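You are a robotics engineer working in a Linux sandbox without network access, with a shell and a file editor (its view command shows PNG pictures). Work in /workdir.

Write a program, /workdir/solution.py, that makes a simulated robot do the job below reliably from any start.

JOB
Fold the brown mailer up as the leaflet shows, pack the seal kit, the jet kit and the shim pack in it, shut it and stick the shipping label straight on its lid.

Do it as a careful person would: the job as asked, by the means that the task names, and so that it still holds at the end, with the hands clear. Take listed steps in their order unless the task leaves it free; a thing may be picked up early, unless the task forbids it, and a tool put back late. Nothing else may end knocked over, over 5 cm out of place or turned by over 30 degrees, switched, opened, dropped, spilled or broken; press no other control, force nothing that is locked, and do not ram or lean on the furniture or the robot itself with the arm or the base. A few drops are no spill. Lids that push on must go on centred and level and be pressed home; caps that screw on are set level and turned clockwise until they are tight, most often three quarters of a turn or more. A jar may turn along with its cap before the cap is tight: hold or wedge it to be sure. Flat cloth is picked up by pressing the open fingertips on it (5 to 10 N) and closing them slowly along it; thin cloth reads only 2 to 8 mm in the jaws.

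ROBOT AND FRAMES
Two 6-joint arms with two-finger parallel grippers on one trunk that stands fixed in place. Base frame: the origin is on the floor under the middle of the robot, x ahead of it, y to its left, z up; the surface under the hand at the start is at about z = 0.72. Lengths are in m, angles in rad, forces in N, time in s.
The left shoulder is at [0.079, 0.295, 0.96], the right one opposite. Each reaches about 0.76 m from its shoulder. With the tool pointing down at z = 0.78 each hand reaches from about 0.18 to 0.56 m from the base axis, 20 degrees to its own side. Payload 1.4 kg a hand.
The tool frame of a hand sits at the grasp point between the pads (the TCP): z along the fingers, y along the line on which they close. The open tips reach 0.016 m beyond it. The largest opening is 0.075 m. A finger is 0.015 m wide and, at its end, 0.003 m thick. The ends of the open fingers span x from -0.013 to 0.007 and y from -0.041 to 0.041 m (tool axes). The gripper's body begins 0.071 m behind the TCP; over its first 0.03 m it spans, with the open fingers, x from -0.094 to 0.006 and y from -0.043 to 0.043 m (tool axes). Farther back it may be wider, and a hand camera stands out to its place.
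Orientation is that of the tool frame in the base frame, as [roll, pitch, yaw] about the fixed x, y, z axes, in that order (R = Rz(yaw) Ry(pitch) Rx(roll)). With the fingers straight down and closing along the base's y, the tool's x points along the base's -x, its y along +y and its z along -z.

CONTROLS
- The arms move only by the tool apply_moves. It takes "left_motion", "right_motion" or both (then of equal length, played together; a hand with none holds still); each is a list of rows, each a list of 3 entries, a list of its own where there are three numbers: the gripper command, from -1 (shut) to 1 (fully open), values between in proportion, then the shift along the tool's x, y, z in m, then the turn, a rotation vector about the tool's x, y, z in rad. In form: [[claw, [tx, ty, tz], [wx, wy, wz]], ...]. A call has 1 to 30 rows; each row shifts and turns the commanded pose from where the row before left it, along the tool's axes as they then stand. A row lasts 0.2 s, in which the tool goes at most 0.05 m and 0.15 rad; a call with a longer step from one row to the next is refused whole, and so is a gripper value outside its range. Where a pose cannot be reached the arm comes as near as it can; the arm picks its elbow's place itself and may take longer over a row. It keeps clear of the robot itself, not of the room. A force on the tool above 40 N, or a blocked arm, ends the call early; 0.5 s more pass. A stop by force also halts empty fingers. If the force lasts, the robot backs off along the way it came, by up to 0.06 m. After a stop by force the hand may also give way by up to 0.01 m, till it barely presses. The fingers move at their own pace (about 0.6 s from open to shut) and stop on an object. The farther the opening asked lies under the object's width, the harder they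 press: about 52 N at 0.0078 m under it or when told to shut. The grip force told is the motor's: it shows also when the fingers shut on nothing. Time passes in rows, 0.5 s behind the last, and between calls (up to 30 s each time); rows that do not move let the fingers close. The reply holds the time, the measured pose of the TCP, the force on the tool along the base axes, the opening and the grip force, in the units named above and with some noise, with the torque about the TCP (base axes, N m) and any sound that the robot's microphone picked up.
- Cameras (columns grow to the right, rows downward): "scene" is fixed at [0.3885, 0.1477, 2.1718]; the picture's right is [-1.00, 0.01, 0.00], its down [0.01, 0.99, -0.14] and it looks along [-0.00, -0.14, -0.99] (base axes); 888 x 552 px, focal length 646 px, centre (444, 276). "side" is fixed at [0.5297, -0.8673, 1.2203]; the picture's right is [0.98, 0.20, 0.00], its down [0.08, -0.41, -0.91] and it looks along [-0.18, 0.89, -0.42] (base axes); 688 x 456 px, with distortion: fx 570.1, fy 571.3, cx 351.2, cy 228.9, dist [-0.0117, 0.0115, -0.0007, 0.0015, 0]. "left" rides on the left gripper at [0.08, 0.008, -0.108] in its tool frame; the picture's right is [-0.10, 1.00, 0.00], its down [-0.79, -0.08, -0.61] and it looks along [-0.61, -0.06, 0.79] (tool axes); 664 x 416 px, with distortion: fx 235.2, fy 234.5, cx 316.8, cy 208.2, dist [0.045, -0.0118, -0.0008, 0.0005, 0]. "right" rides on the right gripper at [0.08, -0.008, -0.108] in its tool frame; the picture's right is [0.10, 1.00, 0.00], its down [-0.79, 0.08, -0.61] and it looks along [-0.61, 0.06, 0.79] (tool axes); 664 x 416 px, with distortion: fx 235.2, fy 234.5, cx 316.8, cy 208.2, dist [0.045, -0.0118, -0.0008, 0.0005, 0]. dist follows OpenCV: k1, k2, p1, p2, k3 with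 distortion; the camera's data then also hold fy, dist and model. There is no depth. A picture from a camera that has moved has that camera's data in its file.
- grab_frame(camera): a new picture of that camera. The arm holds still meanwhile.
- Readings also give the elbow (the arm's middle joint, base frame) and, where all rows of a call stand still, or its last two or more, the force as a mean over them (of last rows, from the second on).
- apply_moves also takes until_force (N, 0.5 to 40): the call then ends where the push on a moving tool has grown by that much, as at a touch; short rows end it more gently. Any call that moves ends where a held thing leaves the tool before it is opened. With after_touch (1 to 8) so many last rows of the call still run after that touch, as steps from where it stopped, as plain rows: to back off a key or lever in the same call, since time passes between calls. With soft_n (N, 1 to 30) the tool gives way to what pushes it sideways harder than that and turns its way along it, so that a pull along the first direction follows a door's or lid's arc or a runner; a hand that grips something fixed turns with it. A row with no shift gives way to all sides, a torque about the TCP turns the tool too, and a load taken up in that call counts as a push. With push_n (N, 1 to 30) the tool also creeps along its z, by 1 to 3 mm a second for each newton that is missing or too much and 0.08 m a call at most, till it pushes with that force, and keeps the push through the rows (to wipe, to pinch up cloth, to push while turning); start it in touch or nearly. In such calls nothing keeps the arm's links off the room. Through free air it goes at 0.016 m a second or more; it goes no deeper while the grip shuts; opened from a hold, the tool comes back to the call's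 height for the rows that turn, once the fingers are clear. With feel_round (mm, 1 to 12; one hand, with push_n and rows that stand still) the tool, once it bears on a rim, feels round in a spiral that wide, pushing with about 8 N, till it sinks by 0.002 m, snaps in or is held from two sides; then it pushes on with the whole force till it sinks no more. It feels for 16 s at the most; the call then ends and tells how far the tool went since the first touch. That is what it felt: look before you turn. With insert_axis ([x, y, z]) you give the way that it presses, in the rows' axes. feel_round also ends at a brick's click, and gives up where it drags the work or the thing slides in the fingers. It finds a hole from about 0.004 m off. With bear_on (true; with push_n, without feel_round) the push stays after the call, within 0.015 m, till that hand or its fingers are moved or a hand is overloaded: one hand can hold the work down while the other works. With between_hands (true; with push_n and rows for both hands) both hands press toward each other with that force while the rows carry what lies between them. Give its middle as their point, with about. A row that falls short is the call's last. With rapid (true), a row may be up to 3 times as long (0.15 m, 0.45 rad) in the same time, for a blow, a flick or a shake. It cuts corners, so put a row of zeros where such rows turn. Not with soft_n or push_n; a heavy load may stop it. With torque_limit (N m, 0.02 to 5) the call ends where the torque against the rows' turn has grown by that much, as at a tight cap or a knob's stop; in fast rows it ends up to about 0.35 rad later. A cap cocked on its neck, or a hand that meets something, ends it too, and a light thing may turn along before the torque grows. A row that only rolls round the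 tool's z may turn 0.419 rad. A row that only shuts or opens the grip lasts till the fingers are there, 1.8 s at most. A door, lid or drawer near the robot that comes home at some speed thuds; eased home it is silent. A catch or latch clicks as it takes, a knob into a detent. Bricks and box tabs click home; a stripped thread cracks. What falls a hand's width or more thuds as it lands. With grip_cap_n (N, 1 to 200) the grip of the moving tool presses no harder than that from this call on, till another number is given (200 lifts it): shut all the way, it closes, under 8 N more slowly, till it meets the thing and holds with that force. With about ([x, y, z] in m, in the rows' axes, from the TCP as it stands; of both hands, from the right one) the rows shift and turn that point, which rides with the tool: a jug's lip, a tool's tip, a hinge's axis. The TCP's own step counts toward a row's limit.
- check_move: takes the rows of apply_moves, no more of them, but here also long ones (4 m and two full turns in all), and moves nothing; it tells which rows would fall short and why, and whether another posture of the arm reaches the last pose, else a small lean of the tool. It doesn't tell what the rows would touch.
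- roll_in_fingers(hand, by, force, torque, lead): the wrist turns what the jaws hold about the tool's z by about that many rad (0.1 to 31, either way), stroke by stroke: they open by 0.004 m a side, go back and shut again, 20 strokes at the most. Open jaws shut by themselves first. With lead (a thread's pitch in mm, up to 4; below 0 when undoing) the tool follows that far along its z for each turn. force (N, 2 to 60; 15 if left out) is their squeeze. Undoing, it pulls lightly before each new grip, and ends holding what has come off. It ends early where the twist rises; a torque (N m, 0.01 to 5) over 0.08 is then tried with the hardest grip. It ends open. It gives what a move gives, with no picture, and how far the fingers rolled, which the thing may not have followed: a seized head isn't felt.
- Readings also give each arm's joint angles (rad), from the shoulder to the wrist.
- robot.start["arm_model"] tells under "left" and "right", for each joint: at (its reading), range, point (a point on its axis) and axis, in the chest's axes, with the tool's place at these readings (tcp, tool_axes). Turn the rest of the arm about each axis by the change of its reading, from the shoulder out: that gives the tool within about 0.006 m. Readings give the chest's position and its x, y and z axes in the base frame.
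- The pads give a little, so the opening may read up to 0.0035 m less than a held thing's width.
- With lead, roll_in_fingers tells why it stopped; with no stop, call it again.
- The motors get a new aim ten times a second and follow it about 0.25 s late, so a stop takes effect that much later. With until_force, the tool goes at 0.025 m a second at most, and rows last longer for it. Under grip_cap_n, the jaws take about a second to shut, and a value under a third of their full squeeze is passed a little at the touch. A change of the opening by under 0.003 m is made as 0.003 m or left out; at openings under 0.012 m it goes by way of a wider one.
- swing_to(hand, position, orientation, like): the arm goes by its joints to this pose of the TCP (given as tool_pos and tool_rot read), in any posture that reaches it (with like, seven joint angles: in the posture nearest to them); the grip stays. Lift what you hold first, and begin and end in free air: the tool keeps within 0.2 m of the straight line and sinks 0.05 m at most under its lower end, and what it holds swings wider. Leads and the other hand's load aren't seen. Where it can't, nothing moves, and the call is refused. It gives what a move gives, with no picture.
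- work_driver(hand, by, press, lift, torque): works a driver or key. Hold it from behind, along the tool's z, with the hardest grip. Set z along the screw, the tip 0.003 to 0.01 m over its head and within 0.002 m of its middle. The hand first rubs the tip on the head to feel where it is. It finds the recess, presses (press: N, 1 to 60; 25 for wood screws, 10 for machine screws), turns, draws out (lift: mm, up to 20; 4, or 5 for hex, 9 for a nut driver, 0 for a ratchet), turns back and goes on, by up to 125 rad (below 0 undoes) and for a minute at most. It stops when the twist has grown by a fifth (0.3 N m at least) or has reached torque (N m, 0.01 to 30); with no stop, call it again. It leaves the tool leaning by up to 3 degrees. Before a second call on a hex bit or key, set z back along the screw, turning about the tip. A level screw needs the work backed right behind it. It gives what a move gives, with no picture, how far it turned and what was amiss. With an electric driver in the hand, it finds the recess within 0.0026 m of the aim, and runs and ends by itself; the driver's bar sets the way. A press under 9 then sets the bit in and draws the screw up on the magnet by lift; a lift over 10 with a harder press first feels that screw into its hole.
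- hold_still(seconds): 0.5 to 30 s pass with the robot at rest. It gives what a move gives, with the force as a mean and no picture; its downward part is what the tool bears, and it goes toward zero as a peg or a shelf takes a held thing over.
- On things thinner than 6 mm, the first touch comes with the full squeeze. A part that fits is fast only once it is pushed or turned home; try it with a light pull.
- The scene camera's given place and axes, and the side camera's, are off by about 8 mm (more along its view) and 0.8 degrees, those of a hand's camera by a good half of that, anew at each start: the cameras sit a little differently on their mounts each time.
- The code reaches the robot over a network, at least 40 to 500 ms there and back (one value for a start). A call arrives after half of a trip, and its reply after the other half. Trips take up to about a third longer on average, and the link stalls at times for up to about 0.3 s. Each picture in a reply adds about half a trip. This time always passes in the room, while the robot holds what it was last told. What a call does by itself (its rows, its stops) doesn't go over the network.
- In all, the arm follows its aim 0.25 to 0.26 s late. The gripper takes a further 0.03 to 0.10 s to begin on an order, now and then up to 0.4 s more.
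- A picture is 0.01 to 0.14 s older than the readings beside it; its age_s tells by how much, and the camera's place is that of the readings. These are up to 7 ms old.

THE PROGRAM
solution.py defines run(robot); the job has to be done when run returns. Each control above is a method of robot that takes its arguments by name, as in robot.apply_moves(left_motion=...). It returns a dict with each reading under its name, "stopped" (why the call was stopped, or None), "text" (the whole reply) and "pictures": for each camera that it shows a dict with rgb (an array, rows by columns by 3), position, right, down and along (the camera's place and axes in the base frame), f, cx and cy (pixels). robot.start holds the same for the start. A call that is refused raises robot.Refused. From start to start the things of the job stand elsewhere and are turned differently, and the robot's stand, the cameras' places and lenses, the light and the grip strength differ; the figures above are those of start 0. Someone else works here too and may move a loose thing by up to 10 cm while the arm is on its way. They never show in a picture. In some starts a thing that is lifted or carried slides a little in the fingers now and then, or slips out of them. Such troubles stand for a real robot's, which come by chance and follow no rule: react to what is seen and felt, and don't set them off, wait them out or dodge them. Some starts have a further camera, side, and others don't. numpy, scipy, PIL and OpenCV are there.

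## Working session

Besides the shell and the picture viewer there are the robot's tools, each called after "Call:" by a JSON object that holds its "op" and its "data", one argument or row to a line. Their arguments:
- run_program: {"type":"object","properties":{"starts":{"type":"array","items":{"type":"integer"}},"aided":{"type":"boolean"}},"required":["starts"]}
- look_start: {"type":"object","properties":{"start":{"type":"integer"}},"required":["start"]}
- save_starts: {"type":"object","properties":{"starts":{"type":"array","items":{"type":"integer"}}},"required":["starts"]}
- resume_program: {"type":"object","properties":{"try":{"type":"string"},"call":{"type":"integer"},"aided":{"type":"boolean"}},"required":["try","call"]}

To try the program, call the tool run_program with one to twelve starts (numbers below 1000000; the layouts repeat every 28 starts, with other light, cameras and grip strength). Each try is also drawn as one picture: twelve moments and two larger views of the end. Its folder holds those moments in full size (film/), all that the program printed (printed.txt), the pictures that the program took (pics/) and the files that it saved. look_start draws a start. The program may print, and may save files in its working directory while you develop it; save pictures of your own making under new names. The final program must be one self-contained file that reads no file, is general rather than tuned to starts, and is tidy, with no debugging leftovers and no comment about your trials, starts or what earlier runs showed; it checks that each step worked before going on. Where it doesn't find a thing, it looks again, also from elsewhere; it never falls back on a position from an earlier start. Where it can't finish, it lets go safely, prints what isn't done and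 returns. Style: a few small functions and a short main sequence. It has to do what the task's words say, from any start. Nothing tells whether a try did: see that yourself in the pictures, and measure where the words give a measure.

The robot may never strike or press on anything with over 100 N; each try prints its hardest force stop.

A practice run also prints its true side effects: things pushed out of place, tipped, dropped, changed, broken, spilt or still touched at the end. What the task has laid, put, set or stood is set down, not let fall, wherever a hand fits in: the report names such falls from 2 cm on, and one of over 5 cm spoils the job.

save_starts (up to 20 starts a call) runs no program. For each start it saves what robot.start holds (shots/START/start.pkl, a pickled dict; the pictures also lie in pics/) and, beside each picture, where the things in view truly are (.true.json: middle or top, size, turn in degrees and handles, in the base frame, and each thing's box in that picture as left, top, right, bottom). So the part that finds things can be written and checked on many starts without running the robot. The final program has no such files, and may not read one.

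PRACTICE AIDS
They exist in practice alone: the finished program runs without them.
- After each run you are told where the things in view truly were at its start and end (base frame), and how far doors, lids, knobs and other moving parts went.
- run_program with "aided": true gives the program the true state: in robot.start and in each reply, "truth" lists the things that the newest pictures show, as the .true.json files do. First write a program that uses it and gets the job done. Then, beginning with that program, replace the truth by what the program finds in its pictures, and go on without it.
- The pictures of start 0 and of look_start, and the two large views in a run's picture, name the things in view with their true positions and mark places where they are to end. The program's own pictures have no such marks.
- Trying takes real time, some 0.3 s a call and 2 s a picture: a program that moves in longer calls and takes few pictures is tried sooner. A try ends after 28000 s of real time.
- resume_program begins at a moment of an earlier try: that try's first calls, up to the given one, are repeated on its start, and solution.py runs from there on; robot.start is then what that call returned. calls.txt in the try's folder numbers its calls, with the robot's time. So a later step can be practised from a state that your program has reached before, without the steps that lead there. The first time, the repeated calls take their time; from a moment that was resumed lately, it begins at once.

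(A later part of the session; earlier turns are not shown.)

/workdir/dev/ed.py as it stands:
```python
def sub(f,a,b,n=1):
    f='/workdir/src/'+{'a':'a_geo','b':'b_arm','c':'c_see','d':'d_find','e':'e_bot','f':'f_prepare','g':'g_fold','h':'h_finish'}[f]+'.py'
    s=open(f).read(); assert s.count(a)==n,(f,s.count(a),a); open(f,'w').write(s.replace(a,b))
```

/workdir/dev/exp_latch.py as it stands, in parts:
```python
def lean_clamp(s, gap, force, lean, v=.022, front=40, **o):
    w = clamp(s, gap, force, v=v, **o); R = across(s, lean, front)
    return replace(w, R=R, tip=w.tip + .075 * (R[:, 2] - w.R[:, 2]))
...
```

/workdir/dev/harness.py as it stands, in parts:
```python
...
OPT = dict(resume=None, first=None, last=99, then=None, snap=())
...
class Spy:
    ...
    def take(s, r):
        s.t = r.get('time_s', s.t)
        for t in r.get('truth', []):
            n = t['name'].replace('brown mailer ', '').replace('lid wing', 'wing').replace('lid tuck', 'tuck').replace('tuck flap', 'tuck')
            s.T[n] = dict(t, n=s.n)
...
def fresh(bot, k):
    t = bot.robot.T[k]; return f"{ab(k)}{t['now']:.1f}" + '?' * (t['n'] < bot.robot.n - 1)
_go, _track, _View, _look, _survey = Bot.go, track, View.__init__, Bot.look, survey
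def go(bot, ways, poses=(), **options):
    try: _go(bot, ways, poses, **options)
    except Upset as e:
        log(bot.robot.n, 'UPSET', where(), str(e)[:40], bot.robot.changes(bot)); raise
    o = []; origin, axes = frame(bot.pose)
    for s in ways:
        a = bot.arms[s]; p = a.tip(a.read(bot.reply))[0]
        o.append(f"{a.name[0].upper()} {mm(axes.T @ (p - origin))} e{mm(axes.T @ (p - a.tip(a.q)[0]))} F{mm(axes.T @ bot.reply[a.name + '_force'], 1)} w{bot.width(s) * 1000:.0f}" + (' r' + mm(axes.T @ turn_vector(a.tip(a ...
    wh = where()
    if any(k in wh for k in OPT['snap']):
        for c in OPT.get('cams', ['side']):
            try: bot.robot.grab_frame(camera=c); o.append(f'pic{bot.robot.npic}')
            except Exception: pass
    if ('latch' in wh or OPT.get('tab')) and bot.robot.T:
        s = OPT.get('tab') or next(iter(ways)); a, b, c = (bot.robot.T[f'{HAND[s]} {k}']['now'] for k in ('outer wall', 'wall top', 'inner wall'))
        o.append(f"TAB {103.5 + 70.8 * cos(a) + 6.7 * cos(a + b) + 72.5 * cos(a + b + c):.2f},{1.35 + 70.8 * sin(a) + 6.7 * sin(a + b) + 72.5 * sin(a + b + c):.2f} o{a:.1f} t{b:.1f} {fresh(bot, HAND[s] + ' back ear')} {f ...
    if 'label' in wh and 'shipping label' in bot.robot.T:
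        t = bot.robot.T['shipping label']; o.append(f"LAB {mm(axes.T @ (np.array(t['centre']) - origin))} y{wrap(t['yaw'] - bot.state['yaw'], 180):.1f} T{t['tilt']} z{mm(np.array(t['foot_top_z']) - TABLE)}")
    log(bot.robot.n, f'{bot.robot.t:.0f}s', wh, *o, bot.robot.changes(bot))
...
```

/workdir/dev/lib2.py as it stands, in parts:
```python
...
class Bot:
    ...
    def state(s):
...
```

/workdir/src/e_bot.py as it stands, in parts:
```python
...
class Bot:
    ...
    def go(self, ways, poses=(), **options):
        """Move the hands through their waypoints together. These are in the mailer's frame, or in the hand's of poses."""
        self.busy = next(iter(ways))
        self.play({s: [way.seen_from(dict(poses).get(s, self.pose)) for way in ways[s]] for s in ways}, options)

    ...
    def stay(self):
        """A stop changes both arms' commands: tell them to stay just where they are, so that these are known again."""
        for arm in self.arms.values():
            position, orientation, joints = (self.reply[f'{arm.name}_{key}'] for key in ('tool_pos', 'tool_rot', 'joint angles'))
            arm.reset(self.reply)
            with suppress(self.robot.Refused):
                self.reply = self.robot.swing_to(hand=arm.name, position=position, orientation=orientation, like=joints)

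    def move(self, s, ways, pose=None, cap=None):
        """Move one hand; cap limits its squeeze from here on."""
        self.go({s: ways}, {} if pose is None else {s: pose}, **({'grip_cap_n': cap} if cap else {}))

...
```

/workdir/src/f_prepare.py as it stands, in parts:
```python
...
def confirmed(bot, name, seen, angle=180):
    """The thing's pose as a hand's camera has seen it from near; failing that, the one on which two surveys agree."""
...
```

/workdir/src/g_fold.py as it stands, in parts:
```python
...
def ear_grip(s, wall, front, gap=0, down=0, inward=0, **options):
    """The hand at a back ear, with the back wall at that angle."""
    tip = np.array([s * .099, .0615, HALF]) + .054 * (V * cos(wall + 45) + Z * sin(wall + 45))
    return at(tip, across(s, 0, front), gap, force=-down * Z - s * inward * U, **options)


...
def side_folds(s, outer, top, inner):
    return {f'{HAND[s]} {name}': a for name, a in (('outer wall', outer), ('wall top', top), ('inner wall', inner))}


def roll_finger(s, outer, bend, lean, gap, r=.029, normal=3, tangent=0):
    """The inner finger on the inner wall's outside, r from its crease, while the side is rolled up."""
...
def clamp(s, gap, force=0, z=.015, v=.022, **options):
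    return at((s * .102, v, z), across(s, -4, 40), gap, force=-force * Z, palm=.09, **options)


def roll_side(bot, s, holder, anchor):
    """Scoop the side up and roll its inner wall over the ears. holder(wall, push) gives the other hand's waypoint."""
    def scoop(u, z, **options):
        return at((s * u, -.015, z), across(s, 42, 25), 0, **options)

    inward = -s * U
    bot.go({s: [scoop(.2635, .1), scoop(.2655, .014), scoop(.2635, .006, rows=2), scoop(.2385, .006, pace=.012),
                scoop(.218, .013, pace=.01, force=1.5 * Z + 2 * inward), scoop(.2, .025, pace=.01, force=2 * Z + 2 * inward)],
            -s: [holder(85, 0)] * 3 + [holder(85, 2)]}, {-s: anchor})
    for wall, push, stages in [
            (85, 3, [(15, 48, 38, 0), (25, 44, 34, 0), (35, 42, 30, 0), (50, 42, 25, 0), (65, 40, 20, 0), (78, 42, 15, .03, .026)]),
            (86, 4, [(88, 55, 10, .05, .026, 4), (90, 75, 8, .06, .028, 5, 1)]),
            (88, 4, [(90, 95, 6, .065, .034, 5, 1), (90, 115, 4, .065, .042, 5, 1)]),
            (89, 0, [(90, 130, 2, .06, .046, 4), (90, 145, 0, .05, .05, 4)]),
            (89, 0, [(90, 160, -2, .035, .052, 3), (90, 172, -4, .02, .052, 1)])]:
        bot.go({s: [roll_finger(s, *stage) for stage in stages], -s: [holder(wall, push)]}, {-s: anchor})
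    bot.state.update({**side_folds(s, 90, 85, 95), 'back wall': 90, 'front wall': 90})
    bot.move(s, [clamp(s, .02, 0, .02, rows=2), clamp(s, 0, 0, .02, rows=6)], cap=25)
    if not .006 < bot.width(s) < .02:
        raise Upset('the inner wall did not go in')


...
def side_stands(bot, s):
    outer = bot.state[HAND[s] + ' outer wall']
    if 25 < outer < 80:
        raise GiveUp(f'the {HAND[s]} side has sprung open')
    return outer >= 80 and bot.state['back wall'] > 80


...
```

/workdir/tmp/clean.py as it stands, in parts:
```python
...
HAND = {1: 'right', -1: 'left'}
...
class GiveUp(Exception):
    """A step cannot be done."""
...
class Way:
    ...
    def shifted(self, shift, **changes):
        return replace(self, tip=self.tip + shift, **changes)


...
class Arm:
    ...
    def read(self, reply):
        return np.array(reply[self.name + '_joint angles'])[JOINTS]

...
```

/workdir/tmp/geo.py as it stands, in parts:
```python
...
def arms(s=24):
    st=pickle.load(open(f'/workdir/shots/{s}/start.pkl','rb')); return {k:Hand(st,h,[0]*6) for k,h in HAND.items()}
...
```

View /tmp/v.png

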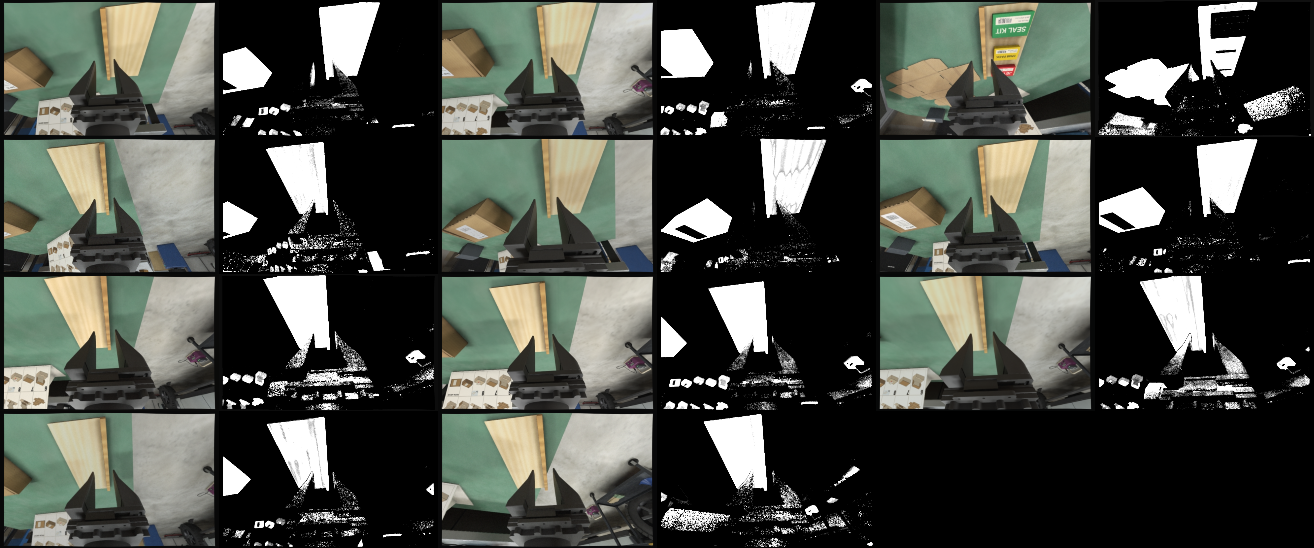

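```bash
cd /workdir/dev; cat > /tmp/x.py <<'E'
from ed import sub
sub('g', '''    inward = -s * U
    bot.go({s: [scoop(.2635, .1), scoop(.2655, .014), scoop(.2635, .006, rows=2), scoop(.2385, .006, pace=.012),
                scoop(.218, .013, pace=.01, force=1.5 * Z + 2 * inward), scoop(.2, .025, pace=.01, force=2 * Z + 2 * inward)],
            -s: [holder(85, 0)] * 3 + [holder(85, 2)]}, {-s: anchor})
    for wall, push, stages in [
            (85, 3, [(15, 48, 38, 0), (25, 44, 34, 0), (35, 42, 30, 0), (50, 42, 25, 0), (65, 40, 20, 0), (78, 42, 15, .03, .026)]),
            (86, 4, [(88, 55, 10, .05, .026, 4), (90, 75, 8, .06, .028, 5, 1)]),
            (88, 4, [(90, 95, 6, .065, .034, 5, 1), (90, 115, 4, .065, .042, 5, 1)]),
            (89, 0, [(90, 130, 2, .06, .046, 4), (90, 145, 0, .05, .05, 4)]),
            (89, 0, [(90, 160, -2, .035, .052, 3), (90, 172, -4, .02, .052, 1)])]:
        bot.go({s: [roll_finger(s, *stage) for stage in stages], -s: [holder(wall, push)]}, {-s: anchor})
''', '''    outer, top, inner = (bot.state[name] for name in side_folds(s, 0, 0, 0))
    if outer < 25:
        approach = [scoop(.2635, .1), scoop(.2655, .014), scoop(.2635, .006, rows=2), scoop(.2385, .006, pace=.012),
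                    scoop(.218, .013, pace=.01, force=1.5 * Z - 2 * s * U), scoop(.2, .025, pace=.01, force=2 * Z - 2 * s * U)]
        rising = [(85, 3, [(15, 48, 38, 0), (25, 44, 34, 0), (35, 42, 30, 0), (50, 42, 25, 0), (65, 40, 20, 0), (78, 42, 15, .03, .026)]),
                  (86, 4, [(88, 55, 10, .05, .026, 4), (90, 75, 8, .06, .028, 5, 1)]),
                  (88, 4, [(90, 95, 6, .065, .034, 5, 1), (90, 115, 4, .065, .042, 5, 1)])]
    else:                                   # it has sprung half open: take its corner between the jaws
        touch = roll_finger(s, outer, top + inner, 42, .068, .04, 0)
        approach = [touch.shifted(.03 * s * U + .06 * Z, pace=.035), touch.shifted(.02 * s * U + .015 * Z), touch]
        rising = [(85, 3, [(max(outer, 52), 112, 40, .062, .042, 1), (56, 112, 36, .05, .042, 1, 2), (72, 112, 22, .048, .042, 1, 3)]),
                  (88, 4, [(88, 115, 6, .046, .042, 2, 3), (90, 122, 4, .046, .044, 3, 2)])]
    bot.go({s: approach, -s: [holder(85, 0)] * 3 + [holder(85, 2)]}, {-s: anchor})
    for wall, push, stages in rising + [(89, 0, [(90, 130, 2, .06, .046, 4), (90, 145, 0, .05, .05, 4)]),
                                        (89, 0, [(90, 160, -2, .035, .052, 3), (90, 172, -4, .02, .052, 1)])]:
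        bot.go({s: [roll_finger(s, *stage) for stage in stages], -s: [holder(wall, push)]}, {-s: anchor})
''')
sub('g', '''    outer = bot.state[HAND[s] + ' outer wall']
    if 25 < outer < 80:
        raise GiveUp(f'the {HAND[s]} side has sprung open')
    return outer >= 80 and bot.state['back wall'] > 80
''', '''    return bot.state[HAND[s] + ' outer wall'] > 80 and bot.state['back wall'] > 80
''')
E
PYTHONPATH=. python /tmp/x.py; cd ..; dev/lg 095_start23 9 9 >/dev/null; grep -E "^   ck" runs/095_start23/log.txt | tail -1; dev/build "OPT.update(first=9,last=10,resume=True,stay=True)"
```

```text
   ck 266
```

Call:
{"op": "resume_program", "data": {
  "try": "runs/095_start23",
  "call": 266,
  "aided": true
}}

```text
start 23: the program ran to its end; ended at 1070 s after 244 calls; force stops 0; side effects: post board was pushed out of place; picture: runs/100_start23/film.png
truly, at the start (base frame, m): brown mailer middle [0.308, -0.122, 0.721], turned -122.0 degrees; seal kit middle [0.404, 0.297, 0.74], turned -140.0 degrees; brown mailer inside top [0.312, -0.124, 0.723], turned -122.0 degrees; jet kit middle [0.508, 0.175, 0.74], turned -140.0 degrees; shim pack middle [0.456, 0.236, 0.74], turned -140.0 degrees; shipping label middle [0.407, -0.502, 0.795], turned -70.0 degrees; brown mailer front wall middle [0.226, -0.071, 0.721], turned to 0.0 degrees (shut 90.0, open 0.0); brown mailer back wall middle [0.391, -0.173, 0.721], turned to -0.0 degrees (shut 90.0, open 0.0); brown mailer right outer wall middle [0.235, -0.241, 0.721], turned to 0.0 degrees (shut 90.0, open 0.0); brown mailer right front ear middle [0.16, -0.181, 0.721], turned to -0.0 degrees (shut 90.0, open 0.0); brown mailer right back ear middle [0.322, -0.281, 0.721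], turned to 0.0 degrees (shut 90.0, open 0.0); brown mailer left outer wall middle [0.381, -0.004, 0.721], turned to 0.0 degrees (shut 90.0, open 0.0); brown mailer right wall top middle [0.215, -0.274, 0.721], turned to 0.0 degrees (shut 90.0, open 0.0); brown mailer left front ear middle [0.294, 0.037, 0.721], turned to -0.0 degrees (shut 90.0, open 0.0); brown mailer left back ear middle [0.457, -0.064, 0.721], turned to 0.0 degrees (shut 90.0, open 0.0); brown mailer left wall top middle [0.402, 0.029, 0.721], turned to 0.0 degrees (shut 90.0, open 0.0)
truly, at the end (base frame, m): brown mailer middle [0.404, -0.003, 0.721], turned -88.0 degrees; seal kit middle [0.38, 0.361, 0.74], turned -97.0 degrees; brown mailer inside top [0.408, -0.003, 0.723], turned -88.0 degrees; jet kit middle [0.539, 0.343, 0.74], turned -96.0 degrees; shim pack middle [0.46, 0.352, 0.74], turned -96.0 degrees; shipping label middle [0.407, -0.502, 0.795], turned -70.0 degrees; brown mailer left lid wing middle [0.471, 0.118, 0.852], turned to 5.1 degrees (shut 90.0, open 0.0); brown mailer right lid wing middle [0.48, -0.119, 0.852], turned to 0.1 degrees (shut 90.0, open 0.0); brown mailer left wall top middle [0.401, 0.097, 0.793], turned to 77.3 degrees (shut 90.0, open 0.0); brown mailer right wall top middle [0.407, -0.103, 0.793], turned to 84.1 degrees (shut 90.0, open 0.0); brown mailer left outer wall middle [0.401, 0.101, 0.757], turned to 89.7 degrees (shut 90.0, open 0.0); brown mailer right outer wall middle [0.407, -0.106, 0.757], turned to 89.6 degrees (shut 90.0, open 0.0); brown mailer left inner wall middle [0.401, 0.094, 0.759], turned to 102.0 degrees (shut 90.0, open 0.0); brown mailer right front ear middle [0.372, -0.104, 0.756], turned to 89.6 degrees (shut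 90.0, open 0.0); brown mailer left front ear middle [0.367, 0.096, 0.756], turned to 89.6 degrees (shut 90.0, open 0.0); brown mailer left back ear middle [0.435, 0.098, 0.756], turned to 89.6 degrees (shut 90.0, open 0.0)
truly, parts that move: brown mailer front wall turns from 90 (shut) to 0 (open) degrees: 0 at the start, 0 to 91.6 on the way, 89.2 at the end; brown mailer back wall turns from 90 (shut) to 0 (open) degrees: -0 at the start, -0 to 91.2 on the way, 89.6 at the end; brown mailer right outer wall turns from 90 (shut) to 0 (open) degrees: 0 at the start, 0 to 90.4 on the way, 89.6 at the end; brown mailer right front ear turns from 90 (shut) to 0 (open) degrees: -0 at the start, -0 to 95.5 on the way, 89.6 at the end; brown mailer right back ear turns from 90 (shut) to 0 (open) degrees: 0 at the start, 0 to 93.8 on the way, 89.6 at the end; brown mailer left outer wall turns from 90 (shut) to 0 (open) degrees: 0 at the start, 0 to 90.4 on the way, 89.7 at the end; brown mailer right wall top turns from 90 (shut) to 0 (open) degrees: 0 at the start, 0 to 84.9 on the way, 84.1 at the end; brown mailer left front ear turns from 90 (shut) to 0 (open) degrees: -0 at the start, -0 to 91.6 on the way, 89.6 at the end
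done 510 1070
```

```bash
cd /workdir; cut -c1-190 runs/100_start23/log.txt | sed 's/ [lr][bf]e[0-9.?]* [lr]fe[0-9.?]* / /' | head -60
```

```text
==== 9 roll the left side call 266 sim 572 real 247
267 577s act/take_ear:1074 R 98,68,58 e-1,3,2 F-0,1,1 w2 M3,2,2/-0 F=89 B=43 rfe=88 rbe=91 low=51 lfe=90 lbe=90 lwt=39 riw=26 liw=69
268 580s fold_left_side/act:1278 R 98,28,46 e-1,-1,1 F-2,-0,6 w2 M3,4,1/-0 B=87
269 581s act/look:719 L -220,-14,171 e-1,0,1 F0,-1,0 w50 M3,4,1/-0
   LOOK#0 pic2 401,-38/-94.1 moved 3,2/-0.4 err -1,5/-0.1 B 83>87(87) cpu 0.4
   ck 269
272 586s act/roll_side:1235 L -142,-1,61 e-2,1,0 F-1,-3,3 w68 R 96,23,44 e-5,-2,1 F2,-2,6 w2 M4,0,1/0
273 588s act/roll_side:1238 L -93,6,64 e7,-1,2 F-2,-1,1 w48 R 96,24,44 e-5,-0,1 F2,-1,5 w2 M5,2,1/0 low=76 lfe=92 lwt=36 liw=80
274 589s act/roll_side:1238 L -88,2,52 e-6,-6,2 F-6,-7,9 w46 R 93,24,43 e-8,1,2 F3,3,4 w2 M3,0,2/1 low=84 lfe=89 lwt=42 liw=90 lw=2
275 591s act/roll_side:1238 L -90,14,45 e2,6,14 F1,-4,9 w50 R 94,23,43 e-7,1,3 F-0,1,8 w2 M1,1,1/0 rbe=90 lwt=38 liw=95 lw=6
276 !! act/roll_side:1238 stopped in row 3 (left hand): the held thing left the tool; the commanded pose is now the  
279 597s act/roll_side:1238 L -98,15,30 e0,7,9 F-1,-0,1 w21 R 99,24,44 e-1,2,3 F-1,1,2 w2 M3,4,1/-2 F=91 low=90 lwt=45 liw=124
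280 600s act/roll_side:1240 L -100,21,23 e2,-1,3 F-2,-2,3 w9 M5,6,2/-3 B=90 lwt=58 liw=122
281 601s fold_left_side/act:1282 R 100,24,43 e-0,2,3 F-0,-0,12 w2 M5,6,2/-3
282 604s act/latch_side:1251 L -98,21,19 e3,-1,4 F0,-1,19 w16 TAB 91.79,2.82 o89.9 t64.1 gap 15.0>15.5 g1 M4,7,1/-3 lwt=64 liw=111
283 607s act/latch_side:1256 L -100,24,22 e2,2,7 F-0,-3,6 w12 TAB 96.20,2.55 o90.3 t64.1 gap 12.6>11.8 g2 M5,7,1/-3 liw=115
284 609s act/latch_side:1258 L -100,18,17 e2,-4,2 F-2,-2,26 w12 TAB 97.25,2.35 o90.2 t66.0 gap 12.6>11.8 g2 M5,7,1/-3 lwt=66
285 612s act/latch_side:1256 L -101,24,22 e1,2,7 F0,1,4 w12 TAB 97.23,2.31 o90.2 t66.4 gap 11.9>11.5 g3 M5,7,1/-3 liw=114
286 614s act/latch_side:1258 L -102,18,16 e-0,-4,1 F-0,-1,23 w12 TAB 97.22,2.29 o90.1 t66.7 gap 11.9>11.5 g3 M5,7,1/-3
287 616s act/latch_side:1256 L -98,24,22 e4,2,7 F-2,-1,1 w11 TAB 96.78,2.44 o90.1 t65.3 gap 11.2>11.2 g1 M6,7,1/-3
288 618s act/latch_side:1258 L -100,20,16 e1,-2,1 F-2,-3,26 w12 TAB 96.79,2.17 o90.0 t67.9 gap 11.2>11.5 g1 M6,7,1/-3 lwt=68 liw=112
289 620s act/latch_side:1256 L -99,25,22 e3,3,7 F-2,-2,4 w11 TAB 97.28,2.15 o90.0 t68.1 gap 10.5>10.7 g8 M6,8,1/-3
290 623s act/latch_side:1258 L -101,18,16 e1,-4,1 F-1,1,24 w11 TAB 97.29,2.16 o90.1 t67.9 gap 10.5>10.7 g9 M6,7,1/-3
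291 625s act/latch_side:1256 L -99,26,22 e3,4,7 F-2,-2,4 w11 TAB 97.30,2.18 o90.1 t67.7 gap 9.8>10.7 g6 M6,8,1/-3
292 627s act/latch_side:1258 L -102,17,13 e0,-5,-2 F-2,-2,27 w11 TAB 97.29,2.16 o90.1 t67.9 gap 9.8>11.0 g8 M6,8,1/-3
293 629s act/latch_side:1256 L -100,26,21 e2,4,6 F-5,-6,4 w11 TAB 97.29,2.16 o90.1 t67.9 gap 9.1>10.7 g13 M6,8,2/-3
294 632s act/latch_side:1258 L -101,17,13 e1,-5,-2 F-1,-0,26 w10 TAB 97.20,2.25 o90.1 t67.1 gap 9.1>10.5 g13 M6,8,1/-3
295 634s act/latch_side:1256 L -99,27,22 e3,5,7 F0,-2,8 w12 TAB 96.52,2.13 o90.0 t68.3 gap 11.9>12.3 g3 M7,8,1/-3
296 636s act/latch_side:1258 L -102,19,14 e0,-3,-1 F2,1,26 w12 TAB 96.76,2.10 o90.0 t68.6 gap 11.9>12.0 g2 M7,8,1/-3
297 !! act/latch_side:1256 stopped in row 6 (left hand): the held thing left the tool; the commanded pose is now the  
300 642s act/latch_side:1256 L -97,29,23 e5,7,8 F1,-0,4 w12 TAB 96.56,2.77 o90.3 t62.0 gap 11.2>11.5 g1 M7,8,1/-4 lwt=62 liw=117
301 644s act/latch_side:1258 L -101,20,12 e1,-2,-3 F2,-0,27 w12 TAB 96.94,2.51 o90.2 t64.5 gap 11.2>11.5 g1 M7,8,1/-4 lwt=64 liw=115
302 646s act/latch_side:1256 L -97,29,23 e5,7,8 F-1,-1,2 w11 TAB 97.21,2.53 o90.3 t64.2 gap 10.5>10.7 g2 M8,8,1/-4
303 649s act/latch_side:1258 L -100,20,11 e2,-2,-4 F0,0,28 w11 TAB 97.29,2.44 o90.3 t65.1 gap 10.5>10.7 g2 M8,8,1/-4
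304 651s act/latch_side:1256 L -98,29,22 e4,7,7 F-1,-0,3 w11 TAB 97.16,2.16 o90.0 t68.0 gap 9.8>11.0 g8 M8,8,1/-4 lwt=68 liw=112
305 653s act/latch_side:1258 L -100,20,12 e2,-2,-3 F1,3,27 w11 TAB 97.17,2.17 o90.1 t67.8 gap 9.8>10.7 g5 M8,8,1/-4
306 !! act/latch_side:1256 stopped in row 8 (left hand): the held thing left the tool; the commanded pose is now the  
309 659s act/latch_side:1256 L -93,27,23 e9,5,8 F-4,-3,2 w8 TAB 97.29,2.44 o90.3 t65.1 gap 9.1>8.5 g53 M12,9,2/-2 lwt=65 liw=115
310 661s act/latch_side:1258 L -97,18,12 e5,-4,-3 F-2,-4,30 w8 TAB 97.28,2.42 o90.3 t65.3 gap 9.1>8.5 g54 M12,9,1/-2
311 663s act/latch_side:1256 L -92,28,22 e10,6,7 F1,0,4 w14 TAB 91.90,2.21 o89.7 t69.9 gap 14.0>14.3 g2 M12,9,1/-2 lwt=70 liw=106
312 !! act/latch_side:1258 stopped in row 3 (left hand): the held thing left the tool; the commanded pose is now the  
315 669s act/latch_side:1258 L -94,22,13 e8,-0,-2 F1,1,26 w14 TAB 92.41,2.18 o89.7 t69.8 gap 14.0>13.8 g0 M13,9,1/-3
316 671s act/latch_side:1256 L -91,30,23 e11,8,8 F-0,-1,3 w14 TAB 92.81,2.19 o89.8 t69.3 gap 13.3>13.8 g0 M13,9,1/-3
317 673s act/latch_side:1258 L -93,22,14 e9,-0,-1 F3,1,25 w14 TAB 92.92,2.15 o89.8 t69.6 gap 13.3>13.5 g0 M13,9,1/-3
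318 675s act/latch_side:1256 L -91,30,24 e11,8,8 F3,1,1 w12 TAB 94.21,2.13 o89.9 t69.0 gap 12.6>12.5 g1 M13,9,1/-3 liw=109
319 678s act/latch_side:1258 L -93,22,15 e8,0,0 F2,2,24 w12 TAB 94.44,2.08 o89.8 t69.5 gap 12.6>12.3 g0 M13,9,1/-3
320 680s act/latch_side:1256 L -91,30,23 e11,8,8 F-0,-0,4 w12 TAB 94.45,2.10 o89.9 t69.2 gap 11.9>12.5 g1 M13,9,1/-3
321 682s act/latch_side:1258 L -94,22,14 e8,0,-1 F3,2,26 w12 TAB 94.57,2.06 o89.9 t69.5 gap 11.9>12.3 g0 M13,9,1/-3
322 684s act/latch_side:1256 L -92,31,24 e10,9,9 F3,1,1 w11 TAB 95.74,2.11 o89.9 t68.7 gap 11.2>11.0 g1 M13,9,1/-3 liw=110
323 686s act/latch_side:1258 L -94,23,16 e8,1,1 F5,3,24 w11 TAB 95.73,2.08 o89.9 t69.0 gap 11.2>11.0 g0 M13,9,1/-3
324 689s act/latch_side:1256 L -92,30,23 e10,8,8 F1,-0,3 w10 TAB 97.02,2.13 o90.0 t68.3 gap 10.5>10.0 g2 M13,9,1/-3 lwt=68 liw=112
325 691s act/latch_side:1258 L -95,22,14 e7,0,-1 F2,3,24 w10 TAB 97.27,2.11 o90.0 t68.5 gap 10.5>10.0 g2 M13,9,1/-3
326 !! act/latch_side:1256 stopped in row 6 (left hand): the held thing left the tool; the commanded pose is now the  
329 696s act/latch_side:1256 L -91,31,24 e11,9,9 F1,1,-2 w10 TAB 97.23,2.31 o90.1 t66.5 gap 9.8>10.0 g2 M14,9,1/-3 lwt=66 liw=113
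330 699s act/latch_side:1258 L -95,21,12 e7,-1,-3 F1,0,27 w10 TAB 97.27,2.12 o90.0 t68.4 gap 9.8>10.0 g3 M14,9,1/-3 lwt=68 liw=112
331 701s act/latch_side:1256 L -91,31,23 e11,9,8 F-2,-4,4 w10 TAB 97.27,2.11 o90.0 t68.5 gap 9.1>9.7 g7 M14,9,1/-3
332 703s act/latch_side:1258 L -93,21,12 e9,-1,-3 F3,4,26 w10 TAB 97.14,2.11 o90.0 t68.5 gap 9.1>9.7 g7 M14,9,1/-3
333 705s act/latch_side:1256 L -90,30,23 e12,8,8 F1,3,2 w10 TAB 97.27,2.12 o90.0 t68.4 gap 8.4>9.7 g10 M14,9,1/-3
334 707s act/latch_side:1258 L -94,22,15 e8,0,0 F3,4,25 w10 TAB 97.28,2.14 o90.0 t68.2 gap 8.4>9.5 g9 M14,8,1/-3
335 710s act/latch_side:1256 L -91,31,24 e11,9,9 F1,1,2 w11 TAB 95.96,2.31 o90.1 t66.6 gap 10.8>11.0 g0 M14,8,1/-3 lwt=67
```

```bash
cd /workdir
awk 'NR>60' runs/100_start23/log.txt | grep -v "latch_side:1256" | cut -c1-190 | sed 's/ [lr][bf]e[0-9.?]* [lr]fe[0-9.?]* / /; s/act\/latch_side:/L/' | grep -n -E "!!|LOOK|====|act/roll|act:|raise|UPSET|TRUTH" | grep -v "held thing" | cut -c1-200 | head -60; grep -c "latch_side:1258" runs/100_start23/log.txt
```

```text
13:357 759s fold_left_side/act:1284 R 104,-10,120 e3,-1,0 F1,0,-2 w30 M13,4,2/-2 rfe=75 low=52 lwt=36 liw=67
15:   LOOK#1 pic5 405,-46/-96.2 moved 3,-8/-2.1 err 1,5/-0.2 low 90>51(52) lwt 85>38(36) liw 95>61(67) B 90>40(91?) cpu 1.3
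18:363 773s fold_left_side/act:1278 R 98,25,44 e-1,-4,-0 F0,1,5 w2 M4,2,2/-1 B=87
20:   LOOK#2 pic7 405,-47/-97.1 moved -0,-1/-0.9 err -1,3/-0.1 B 83>81(87) cpu 0.4
22:367 779s act/roll_side:1235 L -140,-2,65 e-1,-1,3 F-1,-1,1 w68 R 95,24,42 e-3,-4,-1 F1,-2,5 w2 M3,2,1/0 lbe=86
23:368 781s act/roll_side:1238 L -93,1,65 e8,-6,2 F-1,-2,1 w48 R 95,25,43 e-2,-4,-0 F2,-0,4 w2 M4,2,1/0 low=77 lfe=91 lbe=90 liw=78
24:369 782s act/roll_side:1238 L -88,-2,49 e-6,-10,-1 F-2,-3,7 w45 R 92,24,41 e-6,-2,0 F3,2,6 w2 M2,1,1/2 rbe=92 low=85 lfe=89 lwt=40 liw=94
28:379 794s act/roll_side:1238 L -90,9,41 e1,1,9 F3,-2,6 w50 R 95,27,43 e-3,1,2 F0,3,4 w2 M1,5,2/0 rbe=89 liw=98
29:380 795s act/roll_side:1238 L -102,7,22 e-4,-1,0 F2,1,-1 w20 R 96,26,42 e-2,0,2 F1,-0,6 w2 M2,5,1/-1 low=90 lwt=58 liw=116
30:381 798s act/roll_side:1240 L -99,19,22 e3,-3,2 F-3,-3,4 w10 M4,9,2/-3 lwt=60 liw=120
31:382 799s fold_left_side/act:1282 R 99,26,41 e1,1,1 F1,0,15 w2 M4,9,2/-3
62:456 !! L1258  heard: click, click
66:459 974s fold_left_side/act:1284 R 98,-7,117 e0,-2,-3 F-1,2,-2 w30 M15,10,1/-2 rfe=72
68:   LOOK#3 pic10 412,-56/-98.9 moved 8,-9/-1.8 err -1,7/0.1 low 90>90(90) lwt 85>85(83) liw 95>95(96?) B 90>84(87?) cpu 0.9
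70:==== 10 roll the right side call 460 sim 978 real 1884
73:466 991s fold_right_side/act:1319 L -92,6,35 e9,1,0 F0,0,7 w9 M12,-0,1/-1
75:   LOOK#4 pic12 394,7/-91.3 moved -1,-5/-1.3 err -1,7/-0.3 cpu 0.3
77:470 998s act/roll_side:1235 R 194,-14,30 e-6,1,5 F1,0,0 w0 L -96,5,36 e10,1,1 F0,1,9 w9 M7,1,1/0 row=7 rwt=8 riw=48
78:471 1001s act/roll_side:1238 R 117,5,99 e-7,-3,2 F3,-1,2 w30 L -96,5,35 e10,1,0 F-0,-1,7 w9 M7,2,1/0 row=82 rfe=89 rwt=7 riw=41
79:472 1002s act/roll_side:1238 R 106,2,79 e2,-6,-3 F2,-1,3 w60 L -95,4,35 e11,0,0 F-1,-0,8 w9 M7,2,1/0 row=90 rfe=91 rwt=22 riw=72
80:473 1004s act/roll_side:1238 R 91,5,54 e1,-3,-1 F0,-1,5 w66 L -95,4,35 e11,0,0 F-1,-1,8 w9 M7,2,1/0 row=82 rwt=17 riw=106
81:474 1005s act/roll_side:1238 R 87,13,43 e-5,5,12 F1,-5,10 w64 L -99,5,35 e7,2,-0 F1,-2,9 w9 M7,2,1/0 rbe=90 rwt=2 riw=119
82:475 1006s act/roll_side:1238 R 85,14,41 e-13,6,20 F0,-5,11 w64 L -98,5,35 e8,1,-0 F1,-0,7 w9 M7,2,1/0 rfe=96 rbe=92 rwt=3
83:476 1009s act/roll_side:1240 R 84,18,24 e-18,-4,4 F-2,-3,2 w53 M8,4,1/1 row=87 rfe=89 rbe=89 riw=131
84:   raise the inner wall did not go in act/roll_side:1242
90:   LOOK#5 pic15 396,8/-90.1 moved 2,1/1.1 err -1,6/-0.1 row 90>46(48) rwt 85>39(24) riw 95>61(74) B 90>84(90?) cpu 0.8
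93:486 1030s fold_right_side/act:1319 L -95,8,36 e6,3,1 F-1,-2,8 w9 M9,1,1/-1
95:   LOOK#6 pic17 395,5/-90.4 moved -1,-3/-0.3 err -2,6/0.6 cpu 0.3
97:490 1036s act/roll_side:1235 R 148,-2,61 e2,1,2 F2,-1,1 w68 L -97,7,35 e7,2,0 F1,0,9 w9 M6,2,1/-1 riw=78
98:491 1038s act/roll_side:1238 R 92,4,66 e-8,-2,4 F2,-0,-1 w48 L -98,7,35 e6,2,0 F-1,-0,10 w9 M5,3,1/0 row=79 rfe=94 rbe=94 rwt=22 riw=90
99:492 1039s act/roll_side:1238 R 86,2,44 e4,-6,-5 F2,-1,1 w45 L -98,7,35 e6,2,0 F-1,-1,8 w9 M5,3,1/0 row=86 rfe=89 rbe=89 rwt=32 riw=106
100:493 1040s act/roll_side:1238 R 110,1,26 e18,-7,-5 F1,-1,2 w50 L -99,8,35 e4,3,0 F-1,-1,9 w9 M5,3,1/0 row=90 rwt=40 riw=128
101:494 1042s act/roll_side:1238 R 99,4,23 e1,-4,1 F2,-1,1 w20 L -96,8,35 e8,3,0 F-0,-1,8 w9 M9,4,2/0 rwt=44 lwt=79 riw=126
102:495 1044s act/roll_side:1240 R 100,14,21 e-2,-8,1 F3,-4,4 w10 M6,8,2/2 rwt=58 riw=122
103:496 1045s fold_right_side/act:1323 L -98,11,37 e6,5,2 F-1,1,0 w9 M5,8,2/2
104:497 1046s fold_right_side/act:1325 R 95,15,21 e-7,-7,1 F1,-3,3 w9 L -103,10,37 e1,5,2 F-2,-0,1 w9 M-0,9,2/2
105:498 1047s fold_right_side/act:1327 L -103,9,36 e1,4,1 F-6,-1,7 w9 M-0,9,2/2
108:503 !! L1258  heard: click, click
114:   LOOK#7 pic20 402,2/-88.0 moved 7,2/2.4 err -2,5/-0.0 row 90>90(90) rwt 85>84(84) riw 95>95(95?) B 90>84(90?) cpu 0.8
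116:==== END call 510 sim 1070 real 2186
117:TRUTH F=89 B=90 row=90 rfe=90 rbe=90 low=90 rwt=84 lfe=90 lbe=90 lwt=77 rw=0 LID=-10 riw=95 liw=102 TK=-0 lw=5
65
```

```bash
cd /workdir; ls runs/100_start23/ck_c* | head -3; cat >> dev/exp_latch.py <<'E'
def prep2(bot, anchor):
    bot.reply = bot.robot.start; bot.robot.take(bot.robot.start); bot.arms[1].gap = 0; bot.arms[-1].gap = .015
    bot.stay(); bot.state.update({**side_folds(-1, 90, 85, 95), 'back wall': 90, 'front wall': 90})
    bot.move(1, [ear_grip(1, 90, 53, down=11, rows=3)], anchor)
def latch_exp4(bot):
    prep2(bot, (.398, -.039, -93.7)); s = -1
    for extra in 3, 4.5, 6, 2:
        if bot.clicks: break
        with suppress(Upset):
            bot.move(s, [clamp(s, .015, 0, rows=3), clamp(s, .011, 0, rows=4), clamp(s, .011, 10, rows=3), clamp(s, .011, 10, rows=2)], cap=30)
            bot.move(s, [lean_clamp(s, .011, 10, -4 - extra, rows=2), lean_clamp(s, .017, 10, -4 - extra, rows=4)])
            bot.move(s, [lean_clamp(s, .017, 18, -4 - extra, rows=3), lean_clamp(s, .017, 18, -4 - extra, rows=2)])
            bot.move(s, [lean_clamp(s, .017, 26, -4 - extra, rows=3), lean_clamp(s, .017, 26, -4 - extra, rows=2)])
E
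CK=$(ls runs/100_start23/ck_c_58* | head -1 | sed 's#runs/##'); echo $CK; dev/build "exec(open('/workdir/dev/exp_latch.py').read()); OPT.update(first=9,last=0,resume=True,ck='$CK',then=latch_exp4,stay=True,rot=True,tab=-1)"; sed -n '1,3p;14,18p' runs/100_start23/calls.txt
```

```text
runs/100_start23/ck_c_1020.8.pkl
runs/100_start23/ck_c_1031.5.pkl
runs/100_start23/ck_c_1070.0.pkl
100_start23/ck_c_581.2.pkl
1 3.6 s apply_moves
2 3.7 s grab_frame
3 4.1 s grab_frame
14 16.1 s apply_moves
15 16.2 s grab_frame
16 16.2 s grab_frame
17 21.5 s apply_moves
18 21.6 s grab_frame
```

Call:
{"op": "resume_program", "data": {
  "try": "runs/100_start23",
  "call": 282,
  "aided": true
}}

```text
start 23: the program ran to its end; ended at 640 s after 19 calls; force stops 0; side effects: post board was pushed out of place; post box right back ear is still touched; post box left inner is still touched; post box left roll is still touched; picture: runs/101_start23/film.png
truly, at the start (base frame, m): brown mailer middle [0.308, -0.122, 0.721], turned -122.0 degrees; seal kit middle [0.404, 0.297, 0.74], turned -140.0 degrees; brown mailer inside top [0.312, -0.124, 0.723], turned -122.0 degrees; jet kit middle [0.508, 0.175, 0.74], turned -140.0 degrees; shim pack middle [0.456, 0.236, 0.74], turned -140.0 degrees; shipping label middle [0.407, -0.502, 0.795], turned -70.0 degrees; brown mailer front wall middle [0.226, -0.071, 0.721], turned to 0.0 degrees (shut 90.0, open 0.0); brown mailer back wall middle [0.391, -0.173, 0.721], turned to -0.0 degrees (shut 90.0, open 0.0); brown mailer right outer wall middle [0.235, -0.241, 0.721], turned to 0.0 degrees (shut 90.0, open 0.0); brown mailer right front ear middle [0.16, -0.181, 0.721], turned to -0.0 degrees (shut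 90.0, open 0.0); brown mailer right back ear middle [0.322, -0.281, 0.721], turned to 0.0 degrees (shut 90.0, open 0.0); brown mailer left outer wall middle [0.381, -0.004, 0.721], turned to 0.0 degrees (shut 90.0, open 0.0); brown mailer right wall top middle [0.215, -0.274, 0.721], turned to 0.0 degrees (shut 90.0, open 0.0); brown mailer left front ear middle [0.294, 0.037, 0.721], turned to -0.0 degrees (shut 90.0, open 0.0); brown mailer left back ear middle [0.457, -0.064, 0.721], turned to 0.0 degrees (shut 90.0, open 0.0); brown mailer left wall top middle [0.402, 0.029, 0.721], turned to 0.0 degrees (shut 90.0, open 0.0)
truly, at the end (base frame, m): brown mailer middle [0.408, -0.043, 0.721], turned -97.0 degrees; seal kit middle [0.38, 0.361, 0.74], turned -97.0 degrees; brown mailer inside top [0.412, -0.043, 0.723], turned -97.0 degrees; jet kit middle [0.539, 0.343, 0.74], turned -96.0 degrees; shim pack middle [0.46, 0.352, 0.74], turned -96.0 degrees; shipping label middle [0.407, -0.502, 0.795], turned -70.0 degrees; brown mailer left outer wall middle [0.421, 0.06, 0.757], turned to 89.8 degrees (shut 90.0, open 0.0); brown mailer left inner wall middle [0.42, 0.051, 0.76], turned to 107.0 degrees (shut 90.0, open 0.0); brown mailer right back ear middle [0.428, -0.147, 0.755], turned to 88.6 degrees (shut 90.0, open 0.0); brown mailer left back ear middle [0.454, 0.052, 0.755], turned to 89.6 degrees (shut 90.0, open 0.0); brown mailer left front ear middle [0.388, 0.061, 0.755], turned to 89.6 degrees (shut 90.0, open 0.0); brown mailer left wall top middle [0.421, 0.056, 0.794], turned to 69.5 degrees (shut 90.0, open 0.0); brown mailer right front ear middle [0.363, -0.139, 0.755], turned to 87.8 degrees (shut 90.0, open 0.0); brown mailer right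 outer wall middle [0.391, -0.181, 0.722], turned to 0.2 degrees (shut 90.0, open 0.0); brown mailer right wall top middle [0.386, -0.219, 0.722], turned to 0.4 degrees (shut 90.0, open 0.0); brown mailer right lid wing middle [0.462, -0.169, 0.852], turned to 0.1 degrees (shut 90.0, open 0.0)
truly, parts that move: brown mailer front wall turns from 90 (shut) to 0 (open) degrees: 0 at the start, 0 to 88.8 on the way, 88.8 at the end; brown mailer back wall turns from 90 (shut) to 0 (open) degrees: -0 at the start, -0 to 87 on the way, 87 at the end; brown mailer right outer wall turns from 90 (shut) to 0 (open) degrees: 0 at the start, 0 to 0.7 on the way, 0.2 at the end; brown mailer right front ear turns from 90 (shut) to 0 (open) degrees: -0 at the start, -0 to 87.8 on the way, 87.8 at the end; brown mailer right back ear turns from 90 (shut) to 0 (open) degrees: 0 at the start, 0 to 91.5 on the way, 88.6 at the end; brown mailer left outer wall turns from 90 (shut) to 0 (open) degrees: 0 at the start, 0 to 90.4 on the way, 89.8 at the end; brown mailer right wall top turns from 90 (shut) to 0 (open) degrees: 0 at the start, 0 to 0.4 on the way, 0.4 at the end; brown mailer left front ear turns from 90 (shut) to 0 (open) degrees: -0 at the start, -0 to 91.6 on the way, 89.6 at the end
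done 288 640
```

```bash
cd /workdir; cut -c1-160 runs/101_start23/log.txt | sed 's/ [lr][bf]e[0-9.?]* [lr]fe[0-9.?]* / /' | head -24
```

```text
272 607s - R 100,22,41 e-0,1,2 F2,-1,13 w2 r0,0,-1 TAB 91.48,2.97 o90.1 t62.6 gap 15.0>15.5 g1 M4,7,1/-3 F=89 B=87 rfe=88 rbe=89 low=90 lfe=90 l
273 611s - L -101,22,21 e1,0,6 F-2,-3,13 w11 r0,-0,-0 TAB 97.24,2.61 o90.3 t63.5 gap 11.0>11.0 g3 M5,7,1/-3 liw=116
274 613s - L -101,22,20 e4,0,4 F-1,-2,14 w18 r0,-1,-0 TAB 92.69,2.47 o90.2 t66.2 gap 17.0>17.5 g2 M5,7,1/-3 lwt=66 liw=110
275 614s - L -100,21,19 e5,-1,3 F0,0,18 w18 r-0,-1,-0 TAB 92.91,2.41 o90.1 t66.8 gap 17.0>17.5 g1 M5,7,1/-3
276 616s - L -102,17,16 e3,-5,0 F0,-0,26 w18 r-1,-0,-1 TAB 93.24,2.26 o90.0 t68.1 gap 17.0>17.5 g2 M5,7,1/-3 lwt=68
277 619s - L -102,23,20 e0,1,5 F-0,-2,12 w12 r1,0,-0 TAB 97.30,2.17 o90.1 t67.8 gap 11.0>11.8 g5 M5,7,1/-3 liw=112
278 621s - L -102,22,20 e4,-0,4 F-1,-3,12 w18 r-0,-1,-0 TAB 94.98,2.12 o89.9 t68.8 gap 17.0>17.5 g1 M5,7,1/-3 liw=109
279 622s - L -101,20,18 e5,-2,3 F1,0,18 w18 r-0,-1,-1 TAB 95.22,2.08 o89.9 t69.1 gap 17.0>17.5 g1 M5,7,1/-3
280 624s - L -103,17,15 e3,-5,-1 F-1,-1,26 w18 r-1,-1,-1 TAB 95.21,2.05 o89.9 t69.4 gap 17.0>17.7 g2 M5,7,1/-3
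281 627s - L -101,22,19 e1,0,4 F-1,-2,14 w12 r-0,0,-0 TAB 97.16,2.15 o90.1 t68.0 gap 11.0>11.5 g6 M5,7,1/-3 liw=112
282 629s - L -102,23,20 e6,1,4 F-0,-2,14 w18 r-0,-2,-1 TAB 95.99,2.09 o90.0 t68.7 gap 17.0>17.5 g2 M5,7,1/-3 liw=110
283 630s - L -103,22,18 e5,-0,3 F-0,-0,18 w18 r-0,-1,-0 TAB 96.49,2.08 o90.0 t68.8 gap 17.0>17.7 g3 M5,7,1/-3
284 632s - L -105,18,14 e3,-4,-1 F-0,-1,27 w18 r-1,-0,-1 TAB 96.73,2.04 o90.0 t69.1 gap 17.0>17.7 g3 M5,7,1/-3
285 635s - L -101,25,20 e1,3,5 F-1,-3,14 w12 r0,0,-0 TAB 97.30,2.17 o90.1 t67.8 gap 11.0>11.5 g7 M5,7,1/-3 liw=112
286 637s - L -99,24,20 e5,2,4 F-2,-2,12 w18 r0,-1,-0 TAB 92.33,2.28 o89.9 t68.6 gap 17.0>17.7 g1 M5,7,1/-3 liw=108
287 638s - L -100,24,19 e4,2,4 F-1,0,19 w18 r0,-1,-0 TAB 92.69,2.19 o89.9 t69.2 gap 17.0>17.7 g1 M5,7,1/-3
288 640s - L -102,19,15 e2,-3,0 F-0,1,25 w18 r-1,-0,-0 TAB 92.80,2.17 o89.8 t69.5 gap 17.0>17.7 g2 M5,7,1/-3 lwt=70
==== END call 288 sim 640 real 295
TRUTH F=89 B=87 row=0 rfe=88 rbe=89 low=90 rwt=0 lfe=90 lbe=90 lwt=70 rw=0 LID=-1 riw=26 liw=107 TK=-0 lw=0
```

```bash
cd /workdir; ls runs/100_start23/pics | grep -c side; python - <<'E'
p='dev/harness.py'; s=open(p).read()
s=s.replace("""{fresh(bot, HAND[s] + ' back ear')} {fresh(bot, HAND[s] + ' front ear')}""","""{fresh(bot, 'back wall')} {fresh(bot, 'front wall')}""")
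s=s.replace("(t['n'] < bot.robot.n - 1)","(t['n'] < bot.robot.n - len(OPT.get('cams', [])))")
open(p,'w').write(s)
E
cat >> dev/exp_latch.py <<'E'
def latch_exp5(bot):
    A = (.398, -.039, -93.7); prep2(bot, A); s = -1
    for wall, down in (90, 8), (89, 5), (88, 2), (86, 0):
        if bot.clicks: break
        with suppress(Upset):
            bot.go({s: [clamp(s, .016, 0, rows=3), clamp(s, .0118, 0, rows=5)], 1: [ear_grip(1, wall, wall - 37, down=down, rows=3)]}, {1: A}, grip_cap_n=30)
            bot.move(s, [clamp(s, .0118, 26, rows=4), clamp(s, .0118, 26, rows=3)])
E
dev/build "exec(open('/workdir/dev/exp_latch.py').read()); OPT.update(first=9,last=0,resume=True,ck='100_start23/ck_c_581.2.pkl',then=latch_exp5,stay=True,tab=-1,snap=('',),cams=['right','side','scene','left'])"
```

```text
0
```

Call:
{"op": "resume_program", "data": {
  "try": "runs/100_start23",
  "call": 282,
  "aided": true
}}

```text
start 23: the program ran to its end; ended at 629 s after 47 calls; force stops 0; side effects: post board was pushed out of place; post box right back ear is still touched; post box left side is still touched; post box left inner is still touched; post box left roll is still touched; picture: runs/102_start23/film.png
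truly, at the start (base frame, m): brown mailer middle [0.308, -0.122, 0.721], turned -122.0 degrees; seal kit middle [0.404, 0.297, 0.74], turned -140.0 degrees; brown mailer inside top [0.312, -0.124, 0.723], turned -122.0 degrees; jet kit middle [0.508, 0.175, 0.74], turned -140.0 degrees; shim pack middle [0.456, 0.236, 0.74], turned -140.0 degrees; shipping label middle [0.407, -0.502, 0.795], turned -70.0 degrees; brown mailer front wall middle [0.226, -0.071, 0.721], turned to 0.0 degrees (shut 90.0, open 0.0); brown mailer back wall middle [0.391, -0.173, 0.721], turned to -0.0 degrees (shut 90.0, open 0.0); brown mailer right outer wall middle [0.235, -0.241, 0.721], turned to 0.0 degrees (shut 90.0, open 0.0); brown mailer right front ear middle [0.16, -0.181, 0.721], turned to -0.0 degrees (shut 90.0, open 0.0); brown mailer right back ear middle [0.322, -0.281, 0.721], turned to 0.0 degrees (shut 90.0, open 0.0); brown mailer left outer wall middle [0.381, -0.004, 0.721], turned to 0.0 degrees (shut 90.0, open 0.0); brown mailer right wall top middle [0.215, -0.274, 0.721], turned to 0.0 degrees (shut 90.0, open 0.0); brown mailer left front ear middle [0.294, 0.037, 0.721], turned to -0.0 degrees (shut 90.0, open 0.0); brown mailer left back ear middle [0.457, -0.064, 0.721], turned to 0.0 degrees (shut 90.0, open 0.0); brown mailer left wall top middle [0.402, 0.029, 0.721], turned to 0.0 degrees (shut 90.0, open 0.0)
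truly, at the end (base frame, m): brown mailer middle [0.408, -0.044, 0.722], turned -97.0 degrees; seal kit middle [0.38, 0.361, 0.74], turned -97.0 degrees; brown mailer inside top [0.412, -0.045, 0.723], turned -97.0 degrees; jet kit middle [0.539, 0.343, 0.74], turned -96.0 degrees; shim pack middle [0.46, 0.352, 0.74], turned -96.0 degrees; shipping label middle [0.407, -0.502, 0.795], turned -70.0 degrees; brown mailer left outer wall middle [0.421, 0.058, 0.757], turned to 90.0 degrees (shut 90.0, open 0.0); brown mailer left inner wall middle [0.42, 0.052, 0.76], turned to 111.6 degrees (shut 90.0, open 0.0); brown mailer right back ear middle [0.43, -0.149, 0.757], turned to 88.1 degrees (shut 90.0, open 0.0); brown mailer left front ear middle [0.388, 0.059, 0.755], turned to 89.6 degrees (shut 90.0, open 0.0); brown mailer left wall top middle [0.421, 0.055, 0.794], turned to 68.0 degrees (shut 90.0, open 0.0); brown mailer right front ear middle [0.362, -0.14, 0.755], turned to 87.8 degrees (shut 90.0, open 0.0); brown mailer right outer wall middle [0.39, -0.182, 0.722], turned to 0.2 degrees (shut 90.0, open 0.0); brown mailer right wall top middle [0.386, -0.221, 0.722], turned to 0.4 degrees (shut 90.0, open 0.0); brown mailer right lid wing middle [0.47, -0.172, 0.851], turned to 0.1 degrees (shut 90.0, open 0.0); brown mailer back wall middle [0.471, -0.052, 0.757], turned to 87.5 degrees (shut 90.0, open 0.0)
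truly, parts that move: brown mailer front wall turns from 90 (shut) to 0 (open) degrees: 0 at the start, 0 to 0 on the way, 0 at the end; brown mailer back wall turns from 90 (shut) to 0 (open) degrees: -0 at the start, -0 to 91.2 on the way, 87.5 at the end; brown mailer right outer wall turns from 90 (shut) to 0 (open) degrees: 0 at the start, 0 to 0.3 on the way, 0.2 at the end; brown mailer right front ear turns from 90 (shut) to 0 (open) degrees: -0 at the start, -0 to 87.8 on the way, 87.8 at the end; brown mailer right back ear turns from 90 (shut) to 0 (open) degrees: 0 at the start, 0 to 88.6 on the way, 88.1 at the end; brown mailer left outer wall turns from 90 (shut) to 0 (open) degrees: 0 at the start, 0 to 90.3 on the way, 90 at the end; brown mailer right wall top turns from 90 (shut) to 0 (open) degrees: 0 at the start, 0 to 0.4 on the way, 0.4 at the end; brown mailer left front ear turns from 90 (shut) to 0 (open) degrees: -0 at the start, -0 to 90 on the way, 89.6 at the end
done 316 628
```

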